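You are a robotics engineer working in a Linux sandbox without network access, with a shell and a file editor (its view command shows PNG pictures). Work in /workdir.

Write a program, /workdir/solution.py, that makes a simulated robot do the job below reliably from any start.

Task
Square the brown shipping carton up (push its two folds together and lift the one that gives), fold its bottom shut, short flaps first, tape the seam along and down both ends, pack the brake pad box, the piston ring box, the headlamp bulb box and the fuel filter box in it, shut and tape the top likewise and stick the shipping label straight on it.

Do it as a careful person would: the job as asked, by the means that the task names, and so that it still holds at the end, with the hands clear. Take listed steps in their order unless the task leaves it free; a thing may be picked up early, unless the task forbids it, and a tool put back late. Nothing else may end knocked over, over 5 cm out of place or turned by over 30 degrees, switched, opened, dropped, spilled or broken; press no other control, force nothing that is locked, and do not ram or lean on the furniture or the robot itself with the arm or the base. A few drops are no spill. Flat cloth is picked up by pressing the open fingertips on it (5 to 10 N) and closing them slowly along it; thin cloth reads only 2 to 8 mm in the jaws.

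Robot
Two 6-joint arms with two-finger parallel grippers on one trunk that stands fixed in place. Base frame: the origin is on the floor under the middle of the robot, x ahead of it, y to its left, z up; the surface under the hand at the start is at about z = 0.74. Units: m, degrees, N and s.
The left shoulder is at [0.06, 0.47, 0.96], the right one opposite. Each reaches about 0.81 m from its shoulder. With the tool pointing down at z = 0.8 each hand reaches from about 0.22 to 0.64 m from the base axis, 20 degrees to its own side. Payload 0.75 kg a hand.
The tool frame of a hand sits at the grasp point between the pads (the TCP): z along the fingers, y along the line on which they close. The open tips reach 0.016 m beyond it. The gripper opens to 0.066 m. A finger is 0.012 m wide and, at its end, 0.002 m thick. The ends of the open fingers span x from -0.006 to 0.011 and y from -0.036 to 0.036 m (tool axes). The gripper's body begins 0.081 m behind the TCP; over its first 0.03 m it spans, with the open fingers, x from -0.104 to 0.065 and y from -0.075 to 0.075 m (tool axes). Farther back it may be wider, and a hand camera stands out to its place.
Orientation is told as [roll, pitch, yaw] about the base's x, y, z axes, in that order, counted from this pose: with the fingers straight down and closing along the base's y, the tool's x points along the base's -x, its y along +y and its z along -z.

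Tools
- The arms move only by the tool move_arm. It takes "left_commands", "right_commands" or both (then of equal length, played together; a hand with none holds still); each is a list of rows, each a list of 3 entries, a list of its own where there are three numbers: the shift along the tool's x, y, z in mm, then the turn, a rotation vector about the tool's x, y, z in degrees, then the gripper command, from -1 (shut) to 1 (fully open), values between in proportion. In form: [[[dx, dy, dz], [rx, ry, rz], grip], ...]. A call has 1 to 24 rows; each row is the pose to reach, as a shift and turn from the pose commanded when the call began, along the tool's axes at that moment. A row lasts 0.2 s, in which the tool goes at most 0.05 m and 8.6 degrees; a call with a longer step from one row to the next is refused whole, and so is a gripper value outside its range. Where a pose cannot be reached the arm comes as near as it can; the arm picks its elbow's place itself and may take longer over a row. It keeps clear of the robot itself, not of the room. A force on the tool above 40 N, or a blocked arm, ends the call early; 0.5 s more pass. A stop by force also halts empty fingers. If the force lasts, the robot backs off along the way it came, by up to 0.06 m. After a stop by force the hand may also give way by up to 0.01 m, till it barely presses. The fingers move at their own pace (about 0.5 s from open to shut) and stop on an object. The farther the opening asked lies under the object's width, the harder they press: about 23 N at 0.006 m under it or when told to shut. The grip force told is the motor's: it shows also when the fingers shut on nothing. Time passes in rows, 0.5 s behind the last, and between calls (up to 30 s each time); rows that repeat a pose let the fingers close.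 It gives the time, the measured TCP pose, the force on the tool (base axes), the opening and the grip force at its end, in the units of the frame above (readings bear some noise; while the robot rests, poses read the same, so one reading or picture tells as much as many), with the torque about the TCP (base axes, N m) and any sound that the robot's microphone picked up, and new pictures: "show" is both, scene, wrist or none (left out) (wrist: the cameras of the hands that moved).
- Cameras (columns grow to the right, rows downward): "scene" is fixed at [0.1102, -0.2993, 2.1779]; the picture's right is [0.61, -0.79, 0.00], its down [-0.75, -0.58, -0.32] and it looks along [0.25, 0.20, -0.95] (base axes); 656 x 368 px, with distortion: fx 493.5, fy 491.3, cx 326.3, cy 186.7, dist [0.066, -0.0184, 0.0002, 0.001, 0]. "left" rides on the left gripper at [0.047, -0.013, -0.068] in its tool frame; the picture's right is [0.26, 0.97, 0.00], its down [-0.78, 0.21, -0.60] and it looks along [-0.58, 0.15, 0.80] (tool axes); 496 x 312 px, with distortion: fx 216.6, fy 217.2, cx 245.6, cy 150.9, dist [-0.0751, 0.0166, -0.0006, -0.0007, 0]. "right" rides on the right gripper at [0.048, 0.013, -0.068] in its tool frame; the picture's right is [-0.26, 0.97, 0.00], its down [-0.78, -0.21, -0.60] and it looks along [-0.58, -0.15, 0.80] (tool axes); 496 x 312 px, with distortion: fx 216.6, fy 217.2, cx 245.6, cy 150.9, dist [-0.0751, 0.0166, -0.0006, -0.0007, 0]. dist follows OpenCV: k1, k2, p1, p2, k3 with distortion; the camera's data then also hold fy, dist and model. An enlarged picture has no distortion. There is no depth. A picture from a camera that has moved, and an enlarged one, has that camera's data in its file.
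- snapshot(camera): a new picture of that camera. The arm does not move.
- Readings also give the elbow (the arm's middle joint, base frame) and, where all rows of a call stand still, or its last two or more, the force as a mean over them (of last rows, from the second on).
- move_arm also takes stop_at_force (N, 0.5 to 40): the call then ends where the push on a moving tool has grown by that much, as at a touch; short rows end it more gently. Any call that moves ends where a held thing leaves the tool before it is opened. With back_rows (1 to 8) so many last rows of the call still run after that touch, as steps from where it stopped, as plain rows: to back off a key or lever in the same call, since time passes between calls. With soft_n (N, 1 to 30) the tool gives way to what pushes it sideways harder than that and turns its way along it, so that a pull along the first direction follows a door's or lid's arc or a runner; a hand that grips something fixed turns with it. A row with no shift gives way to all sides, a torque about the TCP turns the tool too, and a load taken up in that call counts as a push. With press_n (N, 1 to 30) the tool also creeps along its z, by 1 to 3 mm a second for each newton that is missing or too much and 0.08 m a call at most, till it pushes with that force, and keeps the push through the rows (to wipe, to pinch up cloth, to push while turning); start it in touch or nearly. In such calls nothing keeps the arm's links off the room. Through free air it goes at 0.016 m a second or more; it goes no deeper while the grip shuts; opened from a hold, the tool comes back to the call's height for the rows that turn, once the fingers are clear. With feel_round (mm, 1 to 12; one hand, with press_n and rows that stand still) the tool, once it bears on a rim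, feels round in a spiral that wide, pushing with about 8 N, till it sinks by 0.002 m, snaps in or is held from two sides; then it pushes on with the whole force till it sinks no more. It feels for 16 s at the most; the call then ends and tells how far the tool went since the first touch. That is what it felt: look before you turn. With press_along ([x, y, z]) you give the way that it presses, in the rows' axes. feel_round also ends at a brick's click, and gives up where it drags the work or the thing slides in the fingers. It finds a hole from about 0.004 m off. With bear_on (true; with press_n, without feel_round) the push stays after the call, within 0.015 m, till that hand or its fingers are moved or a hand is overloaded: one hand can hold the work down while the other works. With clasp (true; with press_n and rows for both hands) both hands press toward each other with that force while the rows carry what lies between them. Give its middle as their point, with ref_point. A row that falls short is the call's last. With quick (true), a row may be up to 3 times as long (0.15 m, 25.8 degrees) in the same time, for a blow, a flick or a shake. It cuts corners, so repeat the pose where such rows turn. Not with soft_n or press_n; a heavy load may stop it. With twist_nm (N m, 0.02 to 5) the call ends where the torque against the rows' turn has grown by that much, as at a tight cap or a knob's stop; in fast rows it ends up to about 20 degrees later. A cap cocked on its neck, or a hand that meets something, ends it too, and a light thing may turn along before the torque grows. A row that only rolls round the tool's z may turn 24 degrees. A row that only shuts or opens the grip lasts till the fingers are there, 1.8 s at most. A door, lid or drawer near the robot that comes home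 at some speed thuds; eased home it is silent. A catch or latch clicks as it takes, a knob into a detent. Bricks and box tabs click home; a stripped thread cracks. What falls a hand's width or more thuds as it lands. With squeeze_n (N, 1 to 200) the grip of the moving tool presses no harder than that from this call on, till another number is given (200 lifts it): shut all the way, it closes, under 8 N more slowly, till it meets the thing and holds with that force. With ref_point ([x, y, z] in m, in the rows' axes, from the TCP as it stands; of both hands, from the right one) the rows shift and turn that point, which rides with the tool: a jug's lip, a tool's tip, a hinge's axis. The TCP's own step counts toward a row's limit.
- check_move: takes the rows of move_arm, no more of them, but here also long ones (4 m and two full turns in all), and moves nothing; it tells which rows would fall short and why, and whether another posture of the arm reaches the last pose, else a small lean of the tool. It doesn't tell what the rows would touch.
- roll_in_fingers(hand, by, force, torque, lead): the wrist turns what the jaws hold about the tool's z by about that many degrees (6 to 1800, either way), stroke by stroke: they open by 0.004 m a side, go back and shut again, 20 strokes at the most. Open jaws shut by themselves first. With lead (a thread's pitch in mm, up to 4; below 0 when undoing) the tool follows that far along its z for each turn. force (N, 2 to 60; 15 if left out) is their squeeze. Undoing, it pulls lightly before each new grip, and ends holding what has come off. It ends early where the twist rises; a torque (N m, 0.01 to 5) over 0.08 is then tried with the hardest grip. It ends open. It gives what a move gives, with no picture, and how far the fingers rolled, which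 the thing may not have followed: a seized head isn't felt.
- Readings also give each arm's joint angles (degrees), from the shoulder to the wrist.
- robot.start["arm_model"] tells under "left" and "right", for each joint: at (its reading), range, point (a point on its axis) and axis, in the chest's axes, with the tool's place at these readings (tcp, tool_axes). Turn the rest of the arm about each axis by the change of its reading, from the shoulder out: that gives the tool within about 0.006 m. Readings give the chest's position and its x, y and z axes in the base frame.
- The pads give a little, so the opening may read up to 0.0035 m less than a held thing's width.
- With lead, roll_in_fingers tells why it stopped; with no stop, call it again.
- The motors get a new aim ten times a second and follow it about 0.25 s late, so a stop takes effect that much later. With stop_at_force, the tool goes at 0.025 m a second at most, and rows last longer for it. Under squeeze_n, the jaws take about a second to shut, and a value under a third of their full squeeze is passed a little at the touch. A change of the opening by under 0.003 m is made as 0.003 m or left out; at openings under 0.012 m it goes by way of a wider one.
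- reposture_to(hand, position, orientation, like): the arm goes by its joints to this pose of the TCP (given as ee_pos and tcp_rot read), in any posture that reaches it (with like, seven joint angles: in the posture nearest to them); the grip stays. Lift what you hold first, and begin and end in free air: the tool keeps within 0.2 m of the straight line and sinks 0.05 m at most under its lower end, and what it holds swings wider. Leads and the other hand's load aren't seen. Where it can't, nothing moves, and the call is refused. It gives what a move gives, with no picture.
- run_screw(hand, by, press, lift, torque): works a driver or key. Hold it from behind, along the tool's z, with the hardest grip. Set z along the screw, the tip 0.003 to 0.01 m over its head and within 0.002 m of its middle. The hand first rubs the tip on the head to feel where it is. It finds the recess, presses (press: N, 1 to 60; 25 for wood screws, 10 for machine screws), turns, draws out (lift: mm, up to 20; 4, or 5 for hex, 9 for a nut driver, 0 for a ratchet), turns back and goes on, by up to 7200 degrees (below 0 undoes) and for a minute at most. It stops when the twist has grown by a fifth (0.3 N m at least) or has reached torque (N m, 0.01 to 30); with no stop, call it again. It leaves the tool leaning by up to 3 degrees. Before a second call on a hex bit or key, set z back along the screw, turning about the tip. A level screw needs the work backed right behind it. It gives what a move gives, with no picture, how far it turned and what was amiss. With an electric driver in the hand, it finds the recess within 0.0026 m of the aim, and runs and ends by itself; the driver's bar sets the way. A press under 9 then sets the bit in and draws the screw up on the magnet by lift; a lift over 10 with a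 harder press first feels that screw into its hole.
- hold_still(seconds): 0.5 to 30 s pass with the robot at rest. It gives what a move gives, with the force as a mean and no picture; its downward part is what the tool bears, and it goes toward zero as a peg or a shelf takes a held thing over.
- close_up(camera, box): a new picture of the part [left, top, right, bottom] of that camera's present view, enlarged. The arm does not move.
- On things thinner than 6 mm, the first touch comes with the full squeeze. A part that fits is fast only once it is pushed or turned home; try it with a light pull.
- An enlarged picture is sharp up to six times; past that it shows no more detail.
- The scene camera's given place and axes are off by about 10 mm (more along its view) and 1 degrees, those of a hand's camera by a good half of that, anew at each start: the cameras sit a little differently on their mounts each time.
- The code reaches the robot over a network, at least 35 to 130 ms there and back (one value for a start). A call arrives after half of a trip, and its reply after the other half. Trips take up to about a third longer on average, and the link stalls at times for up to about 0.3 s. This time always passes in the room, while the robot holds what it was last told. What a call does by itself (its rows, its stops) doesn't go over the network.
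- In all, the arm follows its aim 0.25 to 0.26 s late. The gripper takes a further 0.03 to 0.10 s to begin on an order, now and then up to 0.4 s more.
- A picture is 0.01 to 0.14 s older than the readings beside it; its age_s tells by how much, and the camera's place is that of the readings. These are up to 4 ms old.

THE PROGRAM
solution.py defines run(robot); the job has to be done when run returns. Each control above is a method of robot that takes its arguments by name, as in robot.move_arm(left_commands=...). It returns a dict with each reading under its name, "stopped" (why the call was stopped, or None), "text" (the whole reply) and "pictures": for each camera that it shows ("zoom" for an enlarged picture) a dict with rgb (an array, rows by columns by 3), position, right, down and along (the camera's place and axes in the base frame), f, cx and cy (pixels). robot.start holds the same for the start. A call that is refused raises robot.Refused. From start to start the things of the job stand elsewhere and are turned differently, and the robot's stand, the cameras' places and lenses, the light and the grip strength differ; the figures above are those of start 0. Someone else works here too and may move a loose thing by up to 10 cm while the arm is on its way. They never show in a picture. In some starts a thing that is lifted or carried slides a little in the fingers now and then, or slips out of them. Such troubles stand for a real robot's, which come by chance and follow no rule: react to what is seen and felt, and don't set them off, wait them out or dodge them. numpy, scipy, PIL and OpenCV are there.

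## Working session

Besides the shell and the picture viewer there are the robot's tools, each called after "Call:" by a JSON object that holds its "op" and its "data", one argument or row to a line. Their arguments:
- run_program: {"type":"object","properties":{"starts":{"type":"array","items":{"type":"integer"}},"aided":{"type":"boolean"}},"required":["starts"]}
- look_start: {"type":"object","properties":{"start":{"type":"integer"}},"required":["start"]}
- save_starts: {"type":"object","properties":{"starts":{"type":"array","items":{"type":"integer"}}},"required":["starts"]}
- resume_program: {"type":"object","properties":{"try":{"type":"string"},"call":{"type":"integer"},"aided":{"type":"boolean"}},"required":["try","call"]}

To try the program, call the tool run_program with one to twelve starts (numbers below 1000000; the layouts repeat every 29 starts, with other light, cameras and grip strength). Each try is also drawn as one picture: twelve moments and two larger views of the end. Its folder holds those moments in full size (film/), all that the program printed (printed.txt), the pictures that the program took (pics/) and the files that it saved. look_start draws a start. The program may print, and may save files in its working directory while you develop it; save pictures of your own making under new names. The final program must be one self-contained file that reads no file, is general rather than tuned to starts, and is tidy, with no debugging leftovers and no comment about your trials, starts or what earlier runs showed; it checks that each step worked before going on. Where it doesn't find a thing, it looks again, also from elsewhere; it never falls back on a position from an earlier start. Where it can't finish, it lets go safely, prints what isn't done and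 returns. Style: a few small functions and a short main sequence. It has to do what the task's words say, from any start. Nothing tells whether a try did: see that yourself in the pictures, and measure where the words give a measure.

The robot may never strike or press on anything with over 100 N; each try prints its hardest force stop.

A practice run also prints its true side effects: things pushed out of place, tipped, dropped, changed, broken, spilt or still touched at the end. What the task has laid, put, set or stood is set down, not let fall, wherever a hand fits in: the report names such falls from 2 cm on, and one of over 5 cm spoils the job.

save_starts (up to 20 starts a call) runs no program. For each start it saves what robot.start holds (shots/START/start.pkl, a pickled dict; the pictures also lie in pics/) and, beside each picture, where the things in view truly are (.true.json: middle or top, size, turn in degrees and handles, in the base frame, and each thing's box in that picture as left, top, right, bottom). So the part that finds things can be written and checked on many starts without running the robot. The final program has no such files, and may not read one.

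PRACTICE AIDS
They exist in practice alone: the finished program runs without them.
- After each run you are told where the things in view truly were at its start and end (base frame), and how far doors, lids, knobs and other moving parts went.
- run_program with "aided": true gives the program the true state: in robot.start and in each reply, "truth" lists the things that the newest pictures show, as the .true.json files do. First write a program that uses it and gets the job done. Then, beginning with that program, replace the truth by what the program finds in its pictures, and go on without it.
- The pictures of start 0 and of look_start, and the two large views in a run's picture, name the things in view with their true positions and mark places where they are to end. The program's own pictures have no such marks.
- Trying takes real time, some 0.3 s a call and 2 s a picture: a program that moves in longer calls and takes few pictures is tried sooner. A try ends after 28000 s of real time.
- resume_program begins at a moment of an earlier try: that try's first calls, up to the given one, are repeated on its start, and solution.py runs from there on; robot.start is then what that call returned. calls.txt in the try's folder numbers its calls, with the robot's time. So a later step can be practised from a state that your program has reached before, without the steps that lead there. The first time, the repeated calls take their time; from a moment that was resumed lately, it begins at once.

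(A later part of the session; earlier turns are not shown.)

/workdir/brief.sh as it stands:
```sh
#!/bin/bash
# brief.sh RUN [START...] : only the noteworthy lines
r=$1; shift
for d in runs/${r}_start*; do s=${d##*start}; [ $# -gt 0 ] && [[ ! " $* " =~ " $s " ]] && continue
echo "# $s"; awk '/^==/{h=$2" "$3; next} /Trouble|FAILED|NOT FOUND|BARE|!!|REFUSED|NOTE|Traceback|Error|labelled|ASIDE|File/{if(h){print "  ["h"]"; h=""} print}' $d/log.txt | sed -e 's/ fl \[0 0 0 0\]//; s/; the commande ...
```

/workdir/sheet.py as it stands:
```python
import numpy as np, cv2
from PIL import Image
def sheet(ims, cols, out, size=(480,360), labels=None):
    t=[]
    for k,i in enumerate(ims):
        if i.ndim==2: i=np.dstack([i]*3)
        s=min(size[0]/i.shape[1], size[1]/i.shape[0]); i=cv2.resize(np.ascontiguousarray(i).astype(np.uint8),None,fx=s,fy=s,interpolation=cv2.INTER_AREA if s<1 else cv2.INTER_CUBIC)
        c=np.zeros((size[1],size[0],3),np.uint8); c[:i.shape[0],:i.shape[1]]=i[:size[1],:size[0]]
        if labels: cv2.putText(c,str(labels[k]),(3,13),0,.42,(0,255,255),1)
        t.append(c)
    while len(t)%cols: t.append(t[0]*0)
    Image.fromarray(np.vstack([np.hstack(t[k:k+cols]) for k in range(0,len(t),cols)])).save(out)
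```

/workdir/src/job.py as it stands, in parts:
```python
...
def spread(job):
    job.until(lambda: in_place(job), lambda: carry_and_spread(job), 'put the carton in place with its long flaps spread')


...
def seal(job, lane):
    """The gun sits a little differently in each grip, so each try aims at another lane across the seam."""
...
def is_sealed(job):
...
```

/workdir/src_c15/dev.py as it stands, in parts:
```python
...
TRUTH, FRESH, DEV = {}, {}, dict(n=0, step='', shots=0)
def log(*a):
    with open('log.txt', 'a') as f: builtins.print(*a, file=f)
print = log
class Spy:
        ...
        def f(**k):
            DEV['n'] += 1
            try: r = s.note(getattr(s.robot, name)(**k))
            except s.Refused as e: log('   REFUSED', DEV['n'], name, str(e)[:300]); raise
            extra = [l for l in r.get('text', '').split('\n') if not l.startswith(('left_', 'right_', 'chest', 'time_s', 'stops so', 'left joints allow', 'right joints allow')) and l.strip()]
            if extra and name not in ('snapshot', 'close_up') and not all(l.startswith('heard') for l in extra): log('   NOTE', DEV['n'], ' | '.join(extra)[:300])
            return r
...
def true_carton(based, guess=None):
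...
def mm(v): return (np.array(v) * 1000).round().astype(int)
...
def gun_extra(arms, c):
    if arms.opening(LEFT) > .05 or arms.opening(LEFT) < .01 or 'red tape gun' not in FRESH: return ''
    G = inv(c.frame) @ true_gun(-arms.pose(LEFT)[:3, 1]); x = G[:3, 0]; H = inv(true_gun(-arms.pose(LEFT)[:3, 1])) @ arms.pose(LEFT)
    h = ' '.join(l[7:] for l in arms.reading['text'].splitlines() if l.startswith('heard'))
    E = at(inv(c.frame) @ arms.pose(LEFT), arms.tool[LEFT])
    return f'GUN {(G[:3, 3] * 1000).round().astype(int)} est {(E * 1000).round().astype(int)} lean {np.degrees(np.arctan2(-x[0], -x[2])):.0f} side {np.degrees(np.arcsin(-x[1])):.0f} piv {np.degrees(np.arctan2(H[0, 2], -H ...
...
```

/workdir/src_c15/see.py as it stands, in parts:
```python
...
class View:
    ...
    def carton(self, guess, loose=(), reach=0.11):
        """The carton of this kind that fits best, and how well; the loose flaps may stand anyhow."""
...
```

Call:
{"op": "run_program", "data": {
  "starts": [166,168,169,170,171,173,164],
  "aided": true
}}

```text
start 166: the program ran to its end; ended at 1822 s after 1177 calls; force stops 0; side effects: none; picture: runs/162_start166/film.png
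truly, at the start (base frame, m): brake pad box middle [0.419, -0.446, 0.764], turned -9.0 degrees; brown shipping carton inside top [0.446, -0.042, 0.828], turned -85.0 degrees; piston ring box middle [0.41, -0.546, 0.76], turned -2.0 degrees; headlamp bulb box middle [0.568, -0.459, 0.769], turned -4.0 degrees; fuel filter box middle [0.559, -0.559, 0.768], turned -7.0 degrees; shipping label middle [0.541, 0.418, 0.824], turned -92.0 degrees; brown shipping carton left bottom flap middle [0.397, -0.012, 0.749], turned to 0.0 degrees (shut 90.0, open 0.0); brown shipping carton front bottom flap middle [0.397, -0.047, 0.742], turned to 0.0 degrees (shut 90.0, open 0.0); brown shipping carton left wall middle [0.487, -0.003, 0.749], turned to 2.0 degrees (shut 90.0, open 0.0); brown shipping carton left top flap middle [0.577, 0.005, 0.749], turned to 0.0 degrees (shut 90.0, open 0.0); red tape gun middle [0.474, 0.274, 0.778], turned -2.0 degrees; brown shipping carton front top flap middle [0.584, -0.029, 0.742], turned to 0.0 degrees (shut 90.0, open 0.0); brown shipping carton back bottom flap middle [0.413, -0.216, 0.752], turned to 0.0 degrees (shut 90.0, open 0.0); spares board middle [0.499, -0.504, 0.75], turned -95.0 degrees; brown shipping carton back wall middle [0.506, -0.207, 0.752], turned to 178.0 degrees (shut 90.0, open 0.0); tape board middle [0.478, 0.338, 0.75], turned -92.0 degrees
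truly, at the end (base frame, m): brown shipping carton middle [0.435, -0.047, 0.792], turned -139.0 degrees; shipping label middle [0.357, 0.046, 0.846], turned 132.0 degrees; brown shipping carton front top flap middle [0.407, -0.014, 0.843], turned to 90.2 degrees (shut 90.0, open 0.0); brown shipping carton left top flap middle [0.436, 0.067, 0.839], turned to 90.4 degrees (shut 90.0, open 0.0); brown shipping carton back top flap middle [0.345, 0.047, 0.843], turned to 90.2 degrees (shut 90.0, open 0.0); carton leaflet middle [0.813, -0.108, 0.873], turned -87.0 degrees; brown shipping carton left wall middle [0.467, 0.097, 0.792], turned to 87.8 degrees (shut 90.0, open 0.0); brown shipping carton right top flap middle [0.316, -0.035, 0.839], turned to 90.2 degrees (shut 90.0, open 0.0); brown shipping carton back wall middle [0.316, 0.079, 0.792], turned to 92.2 degrees (shut 90.0, open 0.0); brown shipping carton front bottom flap middle [0.407, -0.014, 0.742], turned to 90.0 degrees (shut 90.0, open 0.0); red tape gun middle [0.484, 0.276, 0.778], turned -3.0 degrees; brown shipping carton right wall middle [0.284, -0.064, 0.792], turned to 87.8 degrees (shut 90.0, open 0.0); brown shipping carton back bottom flap middle [0.345, 0.047, 0.742], turned to 90.0 degrees (shut 90.0, open 0.0); tape board middle [0.478, 0.338, 0.75], turned -92.0 degrees; label feeder middle [0.567, 0.417, 0.786], turned -92.0 degrees; spares board middle [0.499, -0.504, 0.75], turned -95.0 degrees
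truly, parts that move: brown shipping carton left bottom flap turns from 90 (shut) to 0 (open) degrees: 0 at the start, 0 to 151.7 on the way, 89.8 at the end; brown shipping carton front bottom flap turns from 90 (shut) to 0 (open) degrees: 0 at the start, -46.3 to 90.3 on the way, 90 at the end; brown shipping carton left wall turns from 90 (shut) to 0 (open) degrees: 2 at the start, 2 to 135 on the way, 87.8 at the end; brown shipping carton left top flap turns from 90 (shut) to 0 (open) degrees: 0 at the start, 0 to 151.2 on the way, 90.4 at the end; brown shipping carton front top flap turns from 90 (shut) to 0 (open) degrees: 0 at the start, -44.5 to 90.3 on the way, 90.2 at the end; brown shipping carton back bottom flap turns from 90 (shut) to 0 (open) degrees: 0 at the start, -42.5 to 90.3 on the way, 90 at the end; brown shipping carton back wall turns from 90 (shut) to 0 (open) degrees: 178 at the start, 45 to 178 on the way, 92.2 at the end; brown shipping carton back top flap turns from 90 (shut) to 0 (open) degrees: 0 at the start, -45 to 90.3 on the way, 90.2 at the end

start 168: the program ran to its end; ended at 1504 s after 993 calls; force stops 0; side effects: none; picture: runs/162_start168/film.png
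truly, at the start (base frame, m): brake pad box middle [0.351, -0.218, 0.764], turned -3.0 degrees; brown shipping carton inside top [0.329, 0.138, 0.828], turned -69.0 degrees; piston ring box middle [0.352, -0.318, 0.76], turned 4.0 degrees; headlamp bulb box middle [0.501, -0.215, 0.769], turned 2.0 degrees; fuel filter box middle [0.502, -0.315, 0.768], turned -1.0 degrees; shipping label middle [0.493, 0.557, 0.824], turned -90.0 degrees; brown shipping carton left wall middle [0.359, 0.187, 0.749], turned to 2.0 degrees (shut 90.0, open 0.0); brown shipping carton back bottom flap middle [0.344, -0.038, 0.752], turned to 0.0 degrees (shut 90.0, open 0.0); brown shipping carton left top flap middle [0.443, 0.218, 0.749], turned to 0.0 degrees (shut 90.0, open 0.0); brown shipping carton left bottom flap middle [0.275, 0.155, 0.749], turned to 0.0 degrees (shut 90.0, open 0.0); brown shipping carton front top flap middle [0.459, 0.187, 0.742], turned to 0.0 degrees (shut 90.0, open 0.0); brown shipping carton front bottom flap middle [0.283, 0.12, 0.742], turned to 0.0 degrees (shut 90.0, open 0.0); brown shipping carton back wall middle [0.431, -0.005, 0.752], turned to 178.0 degrees (shut 90.0, open 0.0); brown shipping carton back top flap middle [0.519, 0.028, 0.752], turned to 0.0 degrees (shut 90.0, open 0.0); red tape gun middle [0.433, 0.41, 0.778], turned 0.0 degrees; spares board middle [0.436, -0.266, 0.75], turned -89.0 degrees
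truly, at the end (base frame, m): brown shipping carton middle [0.439, -0.044, 0.792], turned -136.0 degrees; shipping label middle [0.35, 0.045, 0.846], turned 133.0 degrees; brown shipping carton front top flap middle [0.409, -0.013, 0.843], turned to 90.2 degrees (shut 90.0, open 0.0); brown shipping carton left top flap middle [0.434, 0.069, 0.839], turned to 90.3 degrees (shut 90.0, open 0.0); brown shipping carton back top flap middle [0.344, 0.045, 0.843], turned to 90.1 degrees (shut 90.0, open 0.0); brown shipping carton right top flap middle [0.319, -0.038, 0.839], turned to 90.4 degrees (shut 90.0, open 0.0); brown shipping carton left wall middle [0.464, 0.101, 0.792], turned to 87.8 degrees (shut 90.0, open 0.0); brown shipping carton right wall middle [0.289, -0.069, 0.792], turned to 87.8 degrees (shut 90.0, open 0.0); brown shipping carton back wall middle [0.313, 0.076, 0.792], turned to 92.2 degrees (shut 90.0, open 0.0); carton leaflet middle [0.733, 0.116, 0.873], turned -88.0 degrees; spares board middle [0.436, -0.266, 0.75], turned -89.0 degrees
truly, parts that move: brown shipping carton left wall turns from 90 (shut) to 0 (open) degrees: 2 at the start, 2 to 135 on the way, 87.8 at the end; brown shipping carton back bottom flap turns from 90 (shut) to 0 (open) degrees: 0 at the start, -45.7 to 90.3 on the way, 90 at the end; brown shipping carton left top flap turns from 90 (shut) to 0 (open) degrees: 0 at the start, 0 to 151.7 on the way, 90.3 at the end; brown shipping carton left bottom flap turns from 90 (shut) to 0 (open) degrees: 0 at the start, 0 to 151.9 on the way, 89.8 at the end; brown shipping carton front top flap turns from 90 (shut) to 0 (open) degrees: 0 at the start, -46.1 to 90.3 on the way, 90.2 at the end; brown shipping carton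 front bottom flap turns from 90 (shut) to 0 (open) degrees: 0 at the start, -44.7 to 90.3 on the way, 90 at the end; brown shipping carton back wall turns from 90 (shut) to 0 (open) degrees: 178 at the start, 45 to 178 on the way, 92.2 at the end; brown shipping carton back top flap turns from 90 (shut) to 0 (open) degrees: 0 at the start, -45.5 to 90.3 on the way, 90.1 at the end

start 169: the program ran to its end; ended at 1558 s after 989 calls; force stops 0; side effects: none; picture: runs/162_start169/film.png
truly, at the start (base frame, m): brake pad box middle [0.67, -0.547, 0.764], turned 174.0 degrees; brown shipping carton inside top [0.375, 0.025, 0.828], turned -90.0 degrees; piston ring box middle [0.672, -0.447, 0.76], turned -179.0 degrees; headlamp bulb box middle [0.52, -0.543, 0.769], turned 179.0 degrees; fuel filter box middle [0.522, -0.443, 0.768], turned 176.0 degrees; shipping label middle [0.505, 0.422, 0.824], turned -90.0 degrees; brown shipping carton left bottom flap middle [0.33, 0.06, 0.749], turned to 0.0 degrees (shut 90.0, open 0.0); brown shipping carton left wall middle [0.42, 0.06, 0.749], turned to 2.0 degrees (shut 90.0, open 0.0); brown shipping carton front bottom flap middle [0.326, 0.025, 0.742], turned to 0.0 degrees (shut 90.0, open 0.0); brown shipping carton left top flap middle [0.51, 0.06, 0.749], turned to 0.0 degrees (shut 90.0, open 0.0); brown shipping carton back wall middle [0.42, -0.145, 0.752], turned to 178.0 degrees (shut 90.0, open 0.0); brown shipping carton back bottom flap middle [0.326, -0.145, 0.752], turned to 0.0 degrees (shut 90.0, open 0.0); brown shipping carton front top flap middle [0.514, 0.025, 0.742], turned to 0.0 degrees (shut 90.0, open 0.0); red tape gun middle [0.444, 0.275, 0.778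], turned 0.0 degrees; brown shipping carton back top flap middle [0.514, -0.145, 0.752], turned to 0.0 degrees (shut 90.0, open 0.0); tape board middle [0.445, 0.34, 0.75], turned -90.0 degrees
truly, at the end (base frame, m): brown shipping carton middle [0.434, -0.051, 0.792], turned -138.0 degrees; shipping label middle [0.352, 0.041, 0.846], turned 132.0 degrees; brown shipping carton front top flap middle [0.405, -0.019, 0.843], turned to 90.2 degrees (shut 90.0, open 0.0); brown shipping carton left top flap middle [0.433, 0.063, 0.839], turned to 90.3 degrees (shut 90.0, open 0.0); brown shipping carton back top flap middle [0.342, 0.041, 0.843], turned to 90.1 degrees (shut 90.0, open 0.0); carton leaflet middle [0.77, -0.07, 0.873], turned -90.0 degrees; brown shipping carton left wall middle [0.464, 0.093, 0.792], turned to 87.8 degrees (shut 90.0, open 0.0); brown shipping carton right top flap middle [0.314, -0.041, 0.839], turned to 90.1 degrees (shut 90.0, open 0.0); brown shipping carton back wall middle [0.313, 0.073, 0.792], turned to 92.2 degrees (shut 90.0, open 0.0); red tape gun middle [0.45, 0.277, 0.778], turned 1.0 degrees; brown shipping carton right wall middle [0.283, -0.071, 0.792], turned to 87.8 degrees (shut 90.0, open 0.0); tape board middle [0.445, 0.34, 0.75], turned -90.0 degrees; label feeder middle [0.531, 0.422, 0.786], turned -90.0 degrees; spares board middle [0.586, -0.495, 0.75], turned 88.0 degrees
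truly, parts that move: brown shipping carton left bottom flap turns from 90 (shut) to 0 (open) degrees: 0 at the start, 0 to 151.4 on the way, 89.8 at the end; brown shipping carton left wall turns from 90 (shut) to 0 (open) degrees: 2 at the start, 2 to 135 on the way, 87.8 at the end; brown shipping carton front bottom flap turns from 90 (shut) to 0 (open) degrees: 0 at the start, -45.2 to 90.3 on the way, 90 at the end; brown shipping carton left top flap turns from 90 (shut) to 0 (open) degrees: 0 at the start, 0 to 151.1 on the way, 90.3 at the end; brown shipping carton back wall turns from 90 (shut) to 0 (open) degrees: 178 at the start, 45 to 178 on the way, 92.2 at the end; brown shipping carton back bottom flap turns from 90 (shut) to 0 (open) degrees: 0 at the start, -43.8 to 90.3 on the way, 90 at the end; brown shipping carton front top flap turns from 90 (shut) to 0 (open) degrees: 0 at the start, -46.1 to 90.3 on the way, 90.2 at the end; brown shipping carton back top flap turns from 90 (shut) to 0 (open) degrees: 0 at the start, -46.2 to 90.3 on the way, 90.1 at the end

start 170: the program ran to its end; ended at 1734 s after 1100 calls; force stops 0; side effects: none; picture: runs/162_start170/film.png
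truly, at the start (base frame, m): brake pad box middle [0.453, -0.349, 0.764], turned -9.0 degrees; brown shipping carton inside top [0.433, 0.005, 0.828], turned -97.0 degrees; piston ring box middle [0.445, -0.448, 0.76], turned -2.0 degrees; headlamp bulb box middle [0.603, -0.361, 0.769], turned -4.0 degrees; fuel filter box middle [0.595, -0.46, 0.768], turned -7.0 degrees; shipping label middle [0.594, 0.409, 0.824], turned -88.0 degrees; brown shipping carton left bottom flap middle [0.392, 0.045, 0.749], turned to 0.0 degrees (shut 90.0, open 0.0); brown shipping carton front bottom flap middle [0.384, 0.011, 0.742], turned to 0.0 degrees (shut 90.0, open 0.0); brown shipping carton left wall middle [0.481, 0.034, 0.749], turned to 2.0 degrees (shut 90.0, open 0.0); brown shipping carton left top flap middle [0.57, 0.023, 0.749], turned to 0.0 degrees (shut 90.0, open 0.0); red tape gun middle [0.538, 0.26, 0.778], turned 2.0 degrees; brown shipping carton back bottom flap middle [0.363, -0.158, 0.752], turned to 0.0 degrees (shut 90.0, open 0.0); brown shipping carton front top flap middle [0.57, -0.012, 0.742], turned to 0.0 degrees (shut 90.0, open 0.0); spares board middle [0.534, -0.405, 0.75], turned -95.0 degrees; brown shipping carton back wall middle [0.456, -0.169, 0.752], turned to 178.0 degrees (shut 90.0, open 0.0); tape board middle [0.537, 0.325, 0.75], turned -88.0 degrees
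truly, at the end (base frame, m): brown shipping carton middle [0.492, -0.05, 0.792], turned -134.0 degrees; shipping label middle [0.406, 0.039, 0.846], turned 135.0 degrees; brown shipping carton front top flap middle [0.461, -0.02, 0.843], turned to 90.2 degrees (shut 90.0, open 0.0); brown shipping carton left top flap middle [0.483, 0.064, 0.839], turned to 90.1 degrees (shut 90.0, open 0.0); brown shipping carton right top flap middle [0.371, -0.047, 0.839], turned to 90.4 degrees (shut 90.0, open 0.0); brown shipping carton back top flap middle [0.394, 0.036, 0.843], turned to 90.1 degrees (shut 90.0, open 0.0); brown shipping carton left wall middle [0.512, 0.096, 0.792], turned to 87.8 degrees (shut 90.0, open 0.0); brown shipping carton right wall middle [0.342, -0.079, 0.792], turned to 87.8 degrees (shut 90.0, open 0.0); brown shipping carton back wall middle [0.363, 0.066, 0.792], turned to 92.2 degrees (shut 90.0, open 0.0); brown shipping carton back bottom flap middle [0.394, 0.036, 0.742], turned to 90.0 degrees (shut 90.0, open 0.0); carton leaflet middle [0.863, -0.101, 0.873], turned -93.0 degrees; red tape gun middle [0.551, 0.257, 0.778], turned -2.0 degrees; spares board middle [0.534, -0.405, 0.75], turned -95.0 degrees
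truly, parts that move: brown shipping carton left bottom flap turns from 90 (shut) to 0 (open) degrees: 0 at the start, 0 to 151.9 on the way, 89.8 at the end; brown shipping carton front bottom flap turns from 90 (shut) to 0 (open) degrees: 0 at the start, -47.2 to 90.3 on the way, 90 at the end; brown shipping carton left wall turns from 90 (shut) to 0 (open) degrees: 2 at the start, 2 to 135 on the way, 87.8 at the end; brown shipping carton left top flap turns from 90 (shut) to 0 (open) degrees: 0 at the start, -0.5 to 151.1 on the way, 90.1 at the end; brown shipping carton back bottom flap turns from 90 (shut) to 0 (open) degrees: 0 at the start, -44.5 to 90.3 on the way, 90 at the end; brown shipping carton front top flap turns from 90 (shut) to 0 (open) degrees: 0 at the start, -45.3 to 90.3 on the way, 90.2 at the end; brown shipping carton back wall turns from 90 (shut) to 0 (open) degrees: 178 at the start, 45 to 178 on the way, 92.2 at the end; brown shipping carton back top flap turns from 90 (shut) to 0 (open) degrees: 0 at the start, -46.2 to 90.3 on the way, 90.1 at the end

start 171: the program ran to its end; ended at 2110 s after 1338 calls; force stops 0; side effects: none; picture: runs/162_start171/film.png
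truly, at the start (base frame, m): brown shipping carton middle [0.43, -0.038, 0.742], turned -71.0 degrees; brake pad box middle [0.357, -0.495, 0.764], turned 25.0 degrees; brown shipping carton inside top [0.388, -0.053, 0.828], turned -71.0 degrees; piston ring box middle [0.406, -0.582, 0.76], turned 32.0 degrees; headlamp bulb box middle [0.488, -0.422, 0.769], turned 30.0 degrees; fuel filter box middle [0.537, -0.509, 0.768], turned 27.0 degrees; shipping label middle [0.492, 0.415, 0.824], turned -85.0 degrees; brown shipping carton left bottom flap middle [0.334, -0.034, 0.749], turned to 0.0 degrees (shut 90.0, open 0.0); brown shipping carton left wall middle [0.419, -0.005, 0.749], turned to 2.0 degrees (shut 90.0, open 0.0); brown shipping carton front bottom flap middle [0.342, -0.068, 0.742], turned to 0.0 degrees (shut 90.0, open 0.0); brown shipping carton left top flap middle [0.504, 0.024, 0.749], turned to 0.0 degrees (shut 90.0, open 0.0); brown shipping carton front top flap middle [0.519, -0.008, 0.742], turned to 0.0 degrees (shut 90.0, open 0.0); brown shipping carton back bottom flap middle [0.396, -0.229, 0.752], turned to 0.0 degrees (shut 90.0, open 0.0); red tape gun middle [0.444, 0.263, 0.778], turned 5.0 degrees; brown shipping carton back wall middle [0.485, -0.199, 0.752], turned to 178.0 degrees (shut 90.0, open 0.0); brown shipping carton back top flap middle [0.574, -0.169, 0.752], turned to 0.0 degrees (shut 90.0, open 0.0)
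truly, at the end (base frame, m): brown shipping carton middle [0.421, -0.067, 0.792], turned -139.0 degrees; shipping label middle [0.492, 0.415, 0.824], turned -85.0 degrees; brown shipping carton left wall middle [0.455, 0.076, 0.792], turned to 87.8 degrees (shut 90.0, open 0.0); brown shipping carton right wall middle [0.27, -0.082, 0.792], turned to 87.8 degrees (shut 90.0, open 0.0); brown shipping carton left top flap middle [0.423, 0.047, 0.839], turned to 90.2 degrees (shut 90.0, open 0.0); brown shipping carton right top flap middle [0.302, -0.053, 0.839], turned to 90.1 degrees (shut 90.0, open 0.0); red tape gun middle [0.45, 0.264, 0.778], turned 5.0 degrees; brown shipping carton front top flap middle [0.393, -0.034, 0.843], turned to 90.3 degrees (shut 90.0, open 0.0); brown shipping carton back top flap middle [0.332, 0.028, 0.846], turned to 86.1 degrees (shut 90.0, open 0.0); tape board middle [0.44, 0.328, 0.75], turned -85.0 degrees; brown shipping carton back wall middle [0.304, 0.061, 0.792], turned to 92.2 degrees (shut 90.0, open 0.0); label feeder middle [0.518, 0.417, 0.786], turned -85.0 degrees; carton leaflet middle [0.769, -0.048, 0.873], turned -95.0 degrees
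truly, parts that move: brown shipping carton left bottom flap turns from 90 (shut) to 0 (open) degrees: 0 at the start, 0 to 152.3 on the way, 89.8 at the end; brown shipping carton left wall turns from 90 (shut) to 0 (open) degrees: 2 at the start, 2 to 135 on the way, 87.8 at the end; brown shipping carton front bottom flap turns from 90 (shut) to 0 (open) degrees: 0 at the start, -45.8 to 90.4 on the way, 90 at the end; brown shipping carton left top flap turns from 90 (shut) to 0 (open) degrees: 0 at the start, 0 to 151.7 on the way, 90.2 at the end; brown shipping carton front top flap turns from 90 (shut) to 0 (open) degrees: 0 at the start, -44.8 to 90.3 on the way, 90.3 at the end; brown shipping carton back bottom flap turns from 90 (shut) to 0 (open) degrees: 0 at the start, -42.6 to 90.4 on the way, 90 at the end; brown shipping carton back wall turns from 90 (shut) to 0 (open) degrees: 178 at the start, 45 to 178 on the way, 92.2 at the end; brown shipping carton back top flap turns from 90 (shut) to 0 (open) degrees: 0 at the start, -43.7 to 90.3 on the way, 86.1 at the end

start 173: the program ran to its end; ended at 1506 s after 989 calls; force stops 0; side effects: none; picture: runs/162_start173/film.png
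truly, at the start (base frame, m): brake pad box middle [0.443, -0.271, 0.764], turned 13.0 degrees; brown shipping carton inside top [0.452, 0.163, 0.828], turned -98.0 degrees; piston ring box middle [0.472, -0.367, 0.76], turned 20.0 degrees; headlamp bulb box middle [0.587, -0.227, 0.769], turned 18.0 degrees; fuel filter box middle [0.616, -0.323, 0.768], turned 15.0 degrees; shipping label middle [0.605, 0.556, 0.824], turned -95.0 degrees; brown shipping carton left bottom flap middle [0.412, 0.205, 0.749], turned to 0.0 degrees (shut 90.0, open 0.0); brown shipping carton front bottom flap middle [0.403, 0.171, 0.742], turned to 0.0 degrees (shut 90.0, open 0.0); orange work t-shirt middle [0.582, -0.693, 0.788], its own corners (two of the hem, then the upper outer ends) [[0.581, -0.565, 0.754], [0.607, -0.701, 0.746], [0.46, -0.59, 0.745], [0.647, -0.614, 0.745]], the middle of its top edge [0.553, -0.822, 0.749], 13% lying open; brown shipping carton left wall middle [0.501, 0.192, 0.749], turned to 2.0 degrees (shut 90.0, open 0.0); laundry basket middle [0.565, -0.695, 0.782], turned -90.0 degrees; brown shipping carton back bottom flap middle [0.378, 0.003, 0.752], turned to 0.0 degrees (shut 90.0, open 0.0); brown shipping carton left top flap middle [0.59, 0.178, 0.749], turned to 0.0 degrees (shut 90.0, open 0.0); brown shipping carton back wall middle [0.471, -0.011, 0.752], turned to 178.0 degrees (shut 90.0, open 0.0); brown shipping carton front top flap middle [0.589, 0.143, 0.742], turned to 0.0 degrees (shut 90.0, open 0.0); red tape gun middle [0.532, 0.415, 0.778], turned -5.0 degrees
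truly, at the end (base frame, m): brown shipping carton middle [0.476, -0.022, 0.792], turned -133.0 degrees; shipping label middle [0.384, 0.061, 0.845], turned 138.0 degrees; brown shipping carton left top flap middle [0.464, 0.092, 0.838], turned to 91.0 degrees (shut 90.0, open 0.0); brown shipping carton back top flap middle [0.376, 0.062, 0.843], turned to 90.3 degrees (shut 90.0, open 0.0); brown shipping carton front top flap middle [0.444, 0.008, 0.843], turned to 90.2 degrees (shut 90.0, open 0.0); brown shipping carton left wall middle [0.492, 0.125, 0.792], turned to 87.9 degrees (shut 90.0, open 0.0); brown shipping carton back wall middle [0.344, 0.092, 0.792], turned to 92.1 degrees (shut 90.0, open 0.0); brown shipping carton right top flap middle [0.355, -0.022, 0.839], turned to 90.2 degrees (shut 90.0, open 0.0); brown shipping carton back bottom flap middle [0.376, 0.062, 0.742], turned to 90.0 degrees (shut 90.0, open 0.0); brown shipping carton right wall middle [0.327, -0.055, 0.792], turned to 87.9 degrees (shut 90.0, open 0.0); red tape gun middle [0.539, 0.416, 0.778], turned -3.0 degrees
truly, parts that move: brown shipping carton left bottom flap turns from 90 (shut) to 0 (open) degrees: 0 at the start, 0 to 152.6 on the way, 89.8 at the end; brown shipping carton front bottom flap turns from 90 (shut) to 0 (open) degrees: 0 at the start, -45.7 to 90.4 on the way, 90 at the end; brown shipping carton left wall turns from 90 (shut) to 0 (open) degrees: 2 at the start, 2 to 135 on the way, 87.9 at the end; brown shipping carton back bottom flap turns from 90 (shut) to 0 (open) degrees: 0 at the start, -44.5 to 90.3 on the way, 90 at the end; brown shipping carton left top flap turns from 90 (shut) to 0 (open) degrees: 0 at the start, 0 to 152.8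 on the way, 91 at the end; brown shipping carton back wall turns from 90 (shut) to 0 (open) degrees: 178 at the start, 45 to 178 on the way, 92.1 at the end; brown shipping carton front top flap turns from 90 (shut) to 0 (open) degrees: 0 at the start, -45.2 to 90.3 on the way, 90.2 at the end; brown shipping carton right bottom flap turns from 90 (shut) to 0 (open) degrees: -0 at the start, -5.9 to 151.7 on the way, 89.8 at the end

start 164: the program ran to its end; ended at 1540 s after 1001 calls; force stops 0; side effects: none; picture: runs/162_start164/film.png
truly, at the start (base frame, m): brown shipping carton middle [0.42, 0.025, 0.742], turned -90.0 degrees; brake pad box middle [0.667, -0.485, 0.764], turned -172.0 degrees; brown shipping carton inside top [0.375, 0.025, 0.828], turned -90.0 degrees; piston ring box middle [0.647, -0.387, 0.76], turned -165.0 degrees; headlamp bulb box middle [0.52, -0.515, 0.769], turned -167.0 degrees; fuel filter box middle [0.5, -0.417, 0.768], turned -170.0 degrees; shipping label middle [0.505, 0.422, 0.824], turned -90.0 degrees; brown shipping carton left bottom flap middle [0.33, 0.06, 0.749], turned to 0.0 degrees (shut 90.0, open 0.0); brown shipping carton front bottom flap middle [0.326, 0.025, 0.742], turned to 0.0 degrees (shut 90.0, open 0.0); brown shipping carton left wall middle [0.42, 0.06, 0.749], turned to 2.0 degrees (shut 90.0, open 0.0); brown shipping carton left top flap middle [0.51, 0.06, 0.749], turned to 0.0 degrees (shut 90.0, open 0.0); brown shipping carton front top flap middle [0.514, 0.025, 0.742], turned to 0.0 degrees (shut 90.0, open 0.0); brown shipping carton back bottom flap middle [0.326, -0.145, 0.752], turned to 0.0 degrees (shut 90.0, open 0.0); brown shipping carton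 back wall middle [0.42, -0.145, 0.752], turned to 178.0 degrees (shut 90.0, open 0.0); red tape gun middle [0.444, 0.275, 0.778], turned 0.0 degrees; brown shipping carton back top flap middle [0.514, -0.145, 0.752], turned to 0.0 degrees (shut 90.0, open 0.0)
truly, at the end (base frame, m): brown shipping carton middle [0.437, -0.054, 0.792], turned -135.0 degrees; shipping label middle [0.349, 0.033, 0.845], turned 136.0 degrees; label feeder middle [0.531, 0.422, 0.786], turned -90.0 degrees; brown shipping carton front top flap middle [0.407, -0.024, 0.843], turned to 90.2 degrees (shut 90.0, open 0.0); brown shipping carton back top flap middle [0.341, 0.033, 0.843], turned to 90.1 degrees (shut 90.0, open 0.0); brown shipping carton right top flap middle [0.317, -0.05, 0.839], turned to 90.2 degrees (shut 90.0, open 0.0); brown shipping carton left top flap middle [0.431, 0.059, 0.839], turned to 90.6 degrees (shut 90.0, open 0.0); brown shipping carton back wall middle [0.31, 0.064, 0.792], turned to 92.2 degrees (shut 90.0, open 0.0); brown shipping carton right wall middle [0.288, -0.081, 0.792], turned to 87.8 degrees (shut 90.0, open 0.0); tape board middle [0.445, 0.34, 0.75], turned -90.0 degrees; brown shipping carton left wall middle [0.46, 0.091, 0.792], turned to 87.8 degrees (shut 90.0, open 0.0); red tape gun middle [0.45, 0.269, 0.778], turned 2.0 degrees
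truly, parts that move: brown shipping carton left bottom flap turns from 90 (shut) to 0 (open) degrees: 0 at the start, 0 to 151.8 on the way, 89.8 at the end; brown shipping carton front bottom flap turns from 90 (shut) to 0 (open) degrees: 0 at the start, -44.9 to 90.3 on the way, 90 at the end; brown shipping carton left wall turns from 90 (shut) to 0 (open) degrees: 2 at the start, 2 to 135 on the way, 87.8 at the end; brown shipping carton left top flap turns from 90 (shut) to 0 (open) degrees: 0 at the start, 0 to 151.5 on the way, 90.6 at the end; brown shipping carton front top flap turns from 90 (shut) to 0 (open) degrees: 0 at the start, -45.1 to 90.3 on the way, 90.2 at the end; brown shipping carton back bottom flap turns from 90 (shut) to 0 (open) degrees: 0 at the start, -44.5 to 90.3 on the way, 90 at the end; brown shipping carton back wall turns from 90 (shut) to 0 (open) degrees: 178 at the start, 45 to 178 on the way, 92.2 at the end; brown shipping carton back top flap turns from 90 (shut) to 0 (open) degrees: 0 at the start, -45.6 to 90.3 on the way, 90.1 at the end
```

```bash
cd /workdir && ./brief.sh 162 | grep -v "labelled False\|put_label_on" | cut -c1-200 | head -70; cat runs/162*/log.txt | grep "   held" | grep -o "\[[-0-9 ]*\]" | tr -d '[]' | python3 -c "
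import sys,numpy as np; a=np.array([[int(x) for x in l.split()] for l in sys.stdin]); a=a[abs(a).max(1)<60]; print(len(a),a.mean(0),a.std(0),a.min(0),a.max(0))"
```

```text
# 164
 [9 pack]
 NOTE 652 right hand out of reach, approached as far as the arm can: row 1 (row 1: joint 6 at its end (1 is at the shoulder); short by 0.016 m and 1.0
 labelled True LABEL [2 37 52] yaw 1 tilt 0
# 166
 [5 shut_and_tape]
 BARE tape [48 46 44 41 37 39] [41 40 43] [57 59 61 60 59 60] [2 56 55]
 BARE tape [48 47 44 41 36 39] [41 39 41] [58 59 60 60 59 60] [2 54 54]
 held [5 2 21] ASIDE+9 f5.5
 [9 pack]
 760 headlamp bulb box NOT FOUND [0]
T: pack the headlamp bulb box: the headlamp bulb box was not found
 labelled True LABEL [6 35 53] yaw 1 tilt 0
# 168
 [1 square_up]
T: square the carton up: a fingertip slipped off its fold
T: square the carton up: a fingertip slipped off its fold
 labelled True LABEL [1 39 53] yaw -1 tilt 0
# 169
 labelled True LABEL [4 37 53] yaw -0 tilt 0
# 170
 [5 shut_and_tape]
T: hold the long flaps shut: a long flap is not down
 BARE tape [51 49 50 51 50 49] [39 38 37] [57 57 58 58 58 58] [3 42 50]
 [10 fold_short_flaps]
 870 (0.423,0.009) az 45 sh 93 based fl [93 110 -23 -26] m 51 !! TRUE (0.428,0.011) az 46 sh 92 based fl [91 90 -23 -24]
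 [11 shut_and_tape]
 872 (0.423,0.009) az 45 sh 92 based fl [94 110 -23 -26] m 53 !! TRUE (0.428,0.011) az 46 sh 92 based fl [91 90 -23 -24]
 874 (0.423,0.009) az 45 sh 92 based fl [94 110 -23 -26] m 53 !! TRUE (0.428,0.011) az 46 sh 92 based fl [91 90 -23 -24]
 labelled True LABEL [7 37 53] yaw -1 tilt 0
# 171
 [5 shut_and_tape]
 BARE tape [45 46 42 37 32 33] [44 44 5] [59 60 60 62 60 59] [62 59 58]
 [11 shut_and_tape]
 BARE tape [47 46 45 43 38 31] [52 47 44] [56 59 60 61 61 61] [4 52 55]
 BARE tape [46 45 43 40 36 30] [49 44 44] [57 60 59 60 60 59] [3 53 55]
 held [0 -3 13] ASIDE+9 f7
 BARE tape [46 44 43 39 36 30] [45 47 44] [56 57 59 60 60 59] [4 53 54]
 BARE tape [44 43 41 38 33 30] [48 48 42] [57 59 59 61 60 61] [4 55 54]
 BARE tape [45 43 41 38 34 30] [50 47 47] [58 59 59 59 60 59] [4 52 55]
 BARE tape [44 42 41 37 33 30] [49 46 43] [59 59 59 60 59 59] [3 52 56]
FAILED could not shut and tape the carton
# 173
 [9 pack]
 NOTE 642 right hand out of reach, approached as far as the arm can: row 3 (row 3: joint 6 at its end (1 is at the shoulder); short by 0.002 m and 5.0
 labelled True LABEL [2 36 52] yaw 1 tilt 0
65 [2.52307692 3.64615385 5.07692308] [3.60387694 5.30726866 6.43382335] [-9 -6 -8] [ 8 22 21]
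```

```bash
cd /workdir && sed -n '/== 11/,$p' runs/162_start171/log.txt | cut -c1-170; ls runs/162_start171/pics | grep "png" | sort -n | tail -42 | tr '\n' ' '
```

```text
== 11 shut_and_tape 824 t=1280
   held  [ 1 -1  8] f8 [3 2 4] f7 [ 1 22  1] f8 [-1  7  2] f7
  981 (0.357,-0.006) az 41 sh 92 based m 38 
   BARE tape [47 46 45 43 38 31] [52 47 44] [56 59 60 61 61 61] [ 4 52 55]
  1000 tape gun [358 236] 6 m 29 err [-5 -1  0] 0
   held  [ 3 -1  8] f3
   BARE tape [46 45 43 40 36 30] [49 44 44] [57 60 59 60 60 59] [ 3 53 55]
   held  [ 0 -3 13] ASIDE+9 f7
   BARE tape [46 44 43 39 36 30] [45 47 44] [56 57 59 60 60 59] [ 4 53 54]
  1142 tape gun [360 233] 7 m 30 err [-4 -1  0] 0
   held  [ 0 -1  8] f3
   BARE tape [44 43 41 38 33 30] [48 48 42] [57 59 59 61 60 61] [ 4 55 54]
   held  [ 1 -1 10] f7
   BARE tape [45 43 41 38 34 30] [50 47 47] [58 59 59 59 60 59] [ 4 52 55]
  1278 tape gun [358 231] 8 m 30 err [-4 -1  0] 0
   held  [ 0 -1  9] f3
   BARE tape [44 42 41 37 33 30] [49 46 43] [59 59 59 60 59 59] [ 3 52 56]
FAILED could not shut and tape the carton
== end call 1338 t 2109.5
1064_scene.png 1090_zoom.png 1091_scene.png 1092_zoom.png 1096_left.png 1100_right.png 1107_zoom.png 1111_left.png 1115_left.png 1127_scene.png 1164_zoom.png 1165_scene.png 1166_zoom.png 1170_left.png 1174_right.png 1182_zoom.png 1186_left.png 1190_left.png 1202_scene.png 1231_zoom.png 1232_scene.png 1233_zoom.png 1237_left.png 1241_right.png 1248_zoom.png 1252_left.png 1256_left.png 1272_scene.png 1300_zoom.png 1301_scene.png 1302_zoom.png 1306_left.png 1310_right.png 1318_zoom.png 1322_left.png 1326_left.png 1342_scene.png 1368_zoom.png 1369_scene.png 1370_zoom.png 1374_left.png 1378_right.png 
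```

```bash
cd /workdir && ls runs/162_start171/pics | grep "png" | sort -n | awk -F_ '$1>900 && $1<1070' | tr '\n' ' '; for r in 162_start166 162_start170; do echo; ls runs/$r/pics | grep "right.png" | sort -n | awk -F_ '$1>380 && $1<700' | tr '\n' ' '; done; python3 - <<'E'
import numpy as np, glob
from PIL import Image
from sheet import sheet
def rights(run,a,b): return [f for f in sorted(glob.glob(f'runs/{run}/pics/*_right.png'), key=lambda f:int(f.split('/')[-1].split('_')[0])) if a<int(f.split('/')[-1].split('_')[0])<b]
fs=rights('162_start171',950,1400); fs=[fs[0],fs[1],fs[-1]]+rights('162_start166',420,680)[:3]+rights('162_start170',440,640)[:2]+['runs/162_start171/pics/1370_zoom.png']
sheet([np.array(Image.open(f).convert('RGB')) for f in fs],3,'v/a.png',(496,312),[f[14:].replace('pics/','') for f in fs])
E
```

```text
902_zoom.png 904_zoom.png 911_left.png 915_left.png 928_scene.png 949_scene.png 971_scene.png 990_scene.png 1020_zoom.png 1021_scene.png 1022_zoom.png 1026_left.png 1032_right.png 1040_zoom.png 1044_left.png 1048_left.png 1064_scene.png 
446_right.png 522_right.png 607_right.png 697_right.png 
498_right.png 568_right.png 654_right.png 658_right.png 664_right.png 684_right.png 691_right.png 695_right.png 
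```

View /workdir/v/a.png

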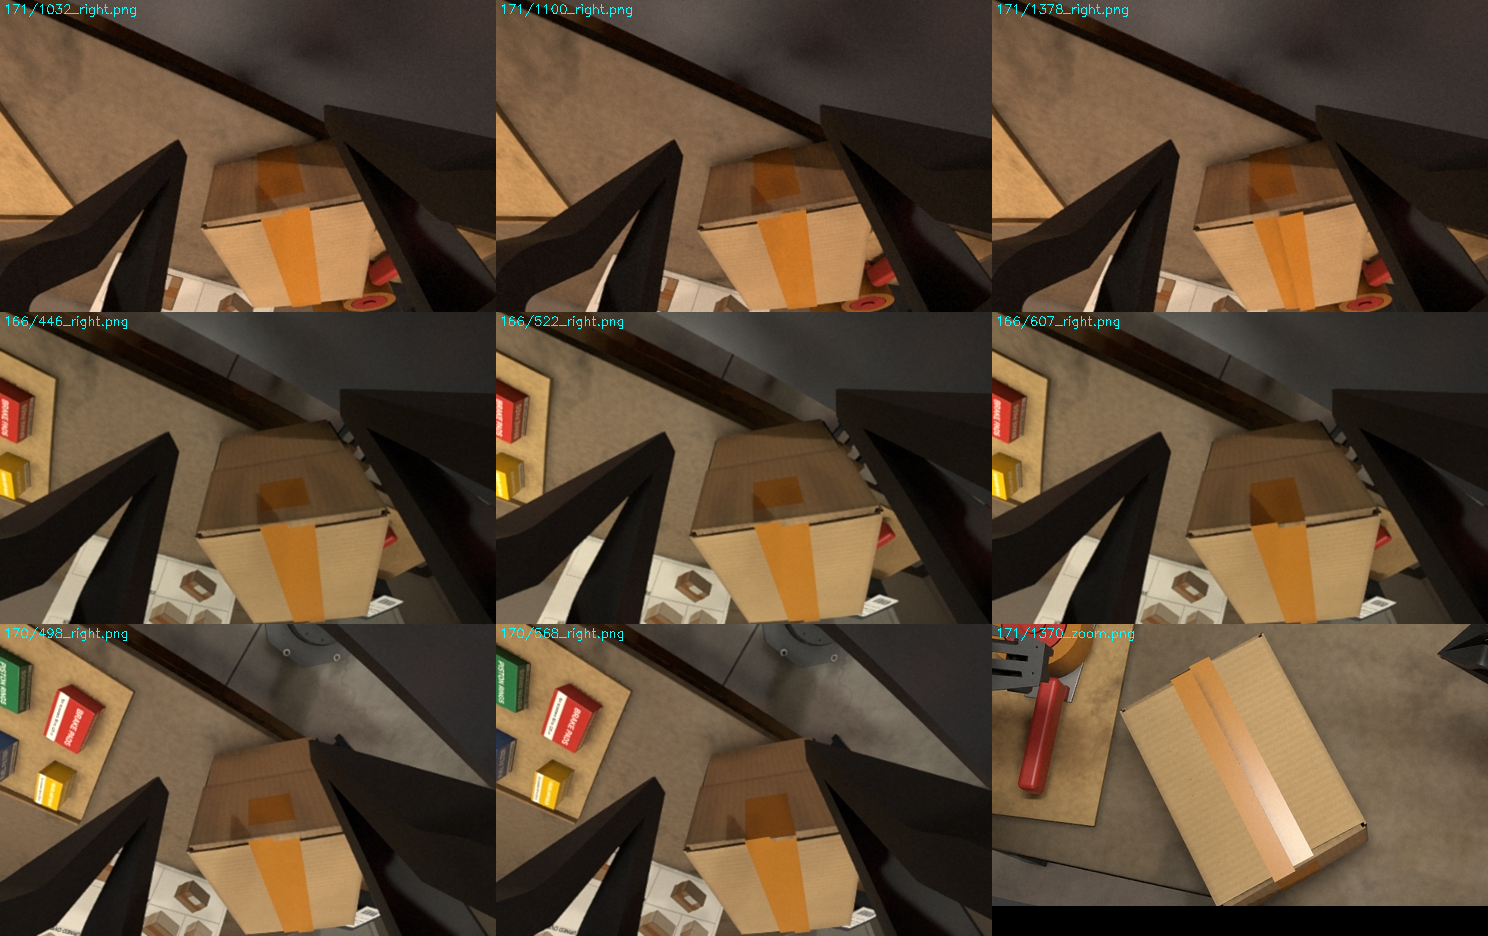

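```bash
cd /workdir && cat > x2.py <<'E'
_tw = tape_wall
def tape_wall(job, end):
    b = DEV['step']; DEV['step'] = 'wall%d' % end
    try: _tw(job, end)
    finally: DEV['step'] = b
_probe = probe
def probe(arms, tag=''):
    job = DEV['job']; said = ' '.join(l[7:] for l in arms.reading['text'].splitlines() if l.startswith('heard'))
    arms.robot.snapshot(camera='scene'); c = true_carton(job.carton.based)
    log(' ', DEV['n'], tag, gun_extra(arms, c), 'C', mm([c.x, c.y]), DEV['tilt'])
def once(job):
    spread(job); is_sealed(job); seal(job, .003); is_sealed(job)
STEPS = tuple((a, once if b is shut_and_tape else b) for a, b in STEPS)
E
./b.py -r 162:171:11 -v wall-1,wall1 -x x2.py
```

```text
resume 162_start171 call 824
```

Call:
{"op": "resume_program", "data": {
  "try": "162_start171",
  "call": 824,
  "aided": true
}}

```text
start 171: the program ran to its end; ended at 1506 s after 199 calls; force stops 0; side effects: none; picture: runs/163_start171/film.png
truly, at the start (base frame, m): brown shipping carton middle [0.43, -0.038, 0.742], turned -71.0 degrees; brake pad box middle [0.357, -0.495, 0.764], turned 25.0 degrees; brown shipping carton inside top [0.388, -0.053, 0.828], turned -71.0 degrees; piston ring box middle [0.406, -0.582, 0.76], turned 32.0 degrees; headlamp bulb box middle [0.488, -0.422, 0.769], turned 30.0 degrees; fuel filter box middle [0.537, -0.509, 0.768], turned 27.0 degrees; shipping label middle [0.492, 0.415, 0.824], turned -85.0 degrees; brown shipping carton left bottom flap middle [0.334, -0.034, 0.749], turned to 0.0 degrees (shut 90.0, open 0.0); brown shipping carton left wall middle [0.419, -0.005, 0.749], turned to 2.0 degrees (shut 90.0, open 0.0); brown shipping carton front bottom flap middle [0.342, -0.068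, 0.742], turned to 0.0 degrees (shut 90.0, open 0.0); brown shipping carton left top flap middle [0.504, 0.024, 0.749], turned to 0.0 degrees (shut 90.0, open 0.0); brown shipping carton front top flap middle [0.519, -0.008, 0.742], turned to 0.0 degrees (shut 90.0, open 0.0); brown shipping carton back bottom flap middle [0.396, -0.229, 0.752], turned to 0.0 degrees (shut 90.0, open 0.0); red tape gun middle [0.444, 0.263, 0.778], turned 5.0 degrees; brown shipping carton back wall middle [0.485, -0.199, 0.752], turned to 178.0 degrees (shut 90.0, open 0.0); brown shipping carton back top flap middle [0.574, -0.169, 0.752], turned to 0.0 degrees (shut 90.0, open 0.0)
truly, at the end (base frame, m): brown shipping carton middle [0.421, -0.067, 0.792], turned -139.0 degrees; shipping label middle [0.492, 0.415, 0.824], turned -85.0 degrees; brown shipping carton left wall middle [0.454, 0.076, 0.792], turned to 87.8 degrees (shut 90.0, open 0.0); brown shipping carton right wall middle [0.269, -0.083, 0.792], turned to 87.8 degrees (shut 90.0, open 0.0); brown shipping carton left top flap middle [0.422, 0.047, 0.839], turned to 90.4 degrees (shut 90.0, open 0.0); brown shipping carton right top flap middle [0.301, -0.054, 0.839], turned to 90.4 degrees (shut 90.0, open 0.0); red tape gun middle [0.454, 0.261, 0.778], turned 7.0 degrees; brown shipping carton front top flap middle [0.393, -0.034, 0.843], turned to 90.3 degrees (shut 90.0, open 0.0); brown shipping carton back top flap middle [0.331, 0.028, 0.843], turned to 89.6 degrees (shut 90.0, open 0.0); tape board middle [0.44, 0.328, 0.75], turned -85.0 degrees; brown shipping carton back wall middle [0.303, 0.06, 0.792], turned to 92.2 degrees (shut 90.0, open 0.0); label feeder middle [0.518, 0.417, 0.786], turned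 -85.0 degrees; carton leaflet middle [0.769, -0.048, 0.873], turned -95.0 degrees
truly, parts that move: brown shipping carton left bottom flap turns from 90 (shut) to 0 (open) degrees: 0 at the start, 0 to 152.3 on the way, 89.8 at the end; brown shipping carton left wall turns from 90 (shut) to 0 (open) degrees: 2 at the start, 2 to 135 on the way, 87.8 at the end; brown shipping carton front bottom flap turns from 90 (shut) to 0 (open) degrees: 0 at the start, -45.8 to 90.4 on the way, 90 at the end; brown shipping carton left top flap turns from 90 (shut) to 0 (open) degrees: 0 at the start, 0 to 151.7 on the way, 90.4 at the end; brown shipping carton front top flap turns from 90 (shut) to 0 (open) degrees: 0 at the start, -44.8 to 90.3 on the way, 90.3 at the end; brown shipping carton back bottom flap turns from 90 (shut) to 0 (open) degrees: 0 at the start, -42.6 to 90.4 on the way, 90 at the end; brown shipping carton back wall turns from 90 (shut) to 0 (open) degrees: 178 at the start, 45 to 178 on the way, 92.2 at the end; brown shipping carton back top flap turns from 90 (shut) to 0 (open) degrees: 0 at the start, -43.7 to 90.3 on the way, 89.6 at the end
```

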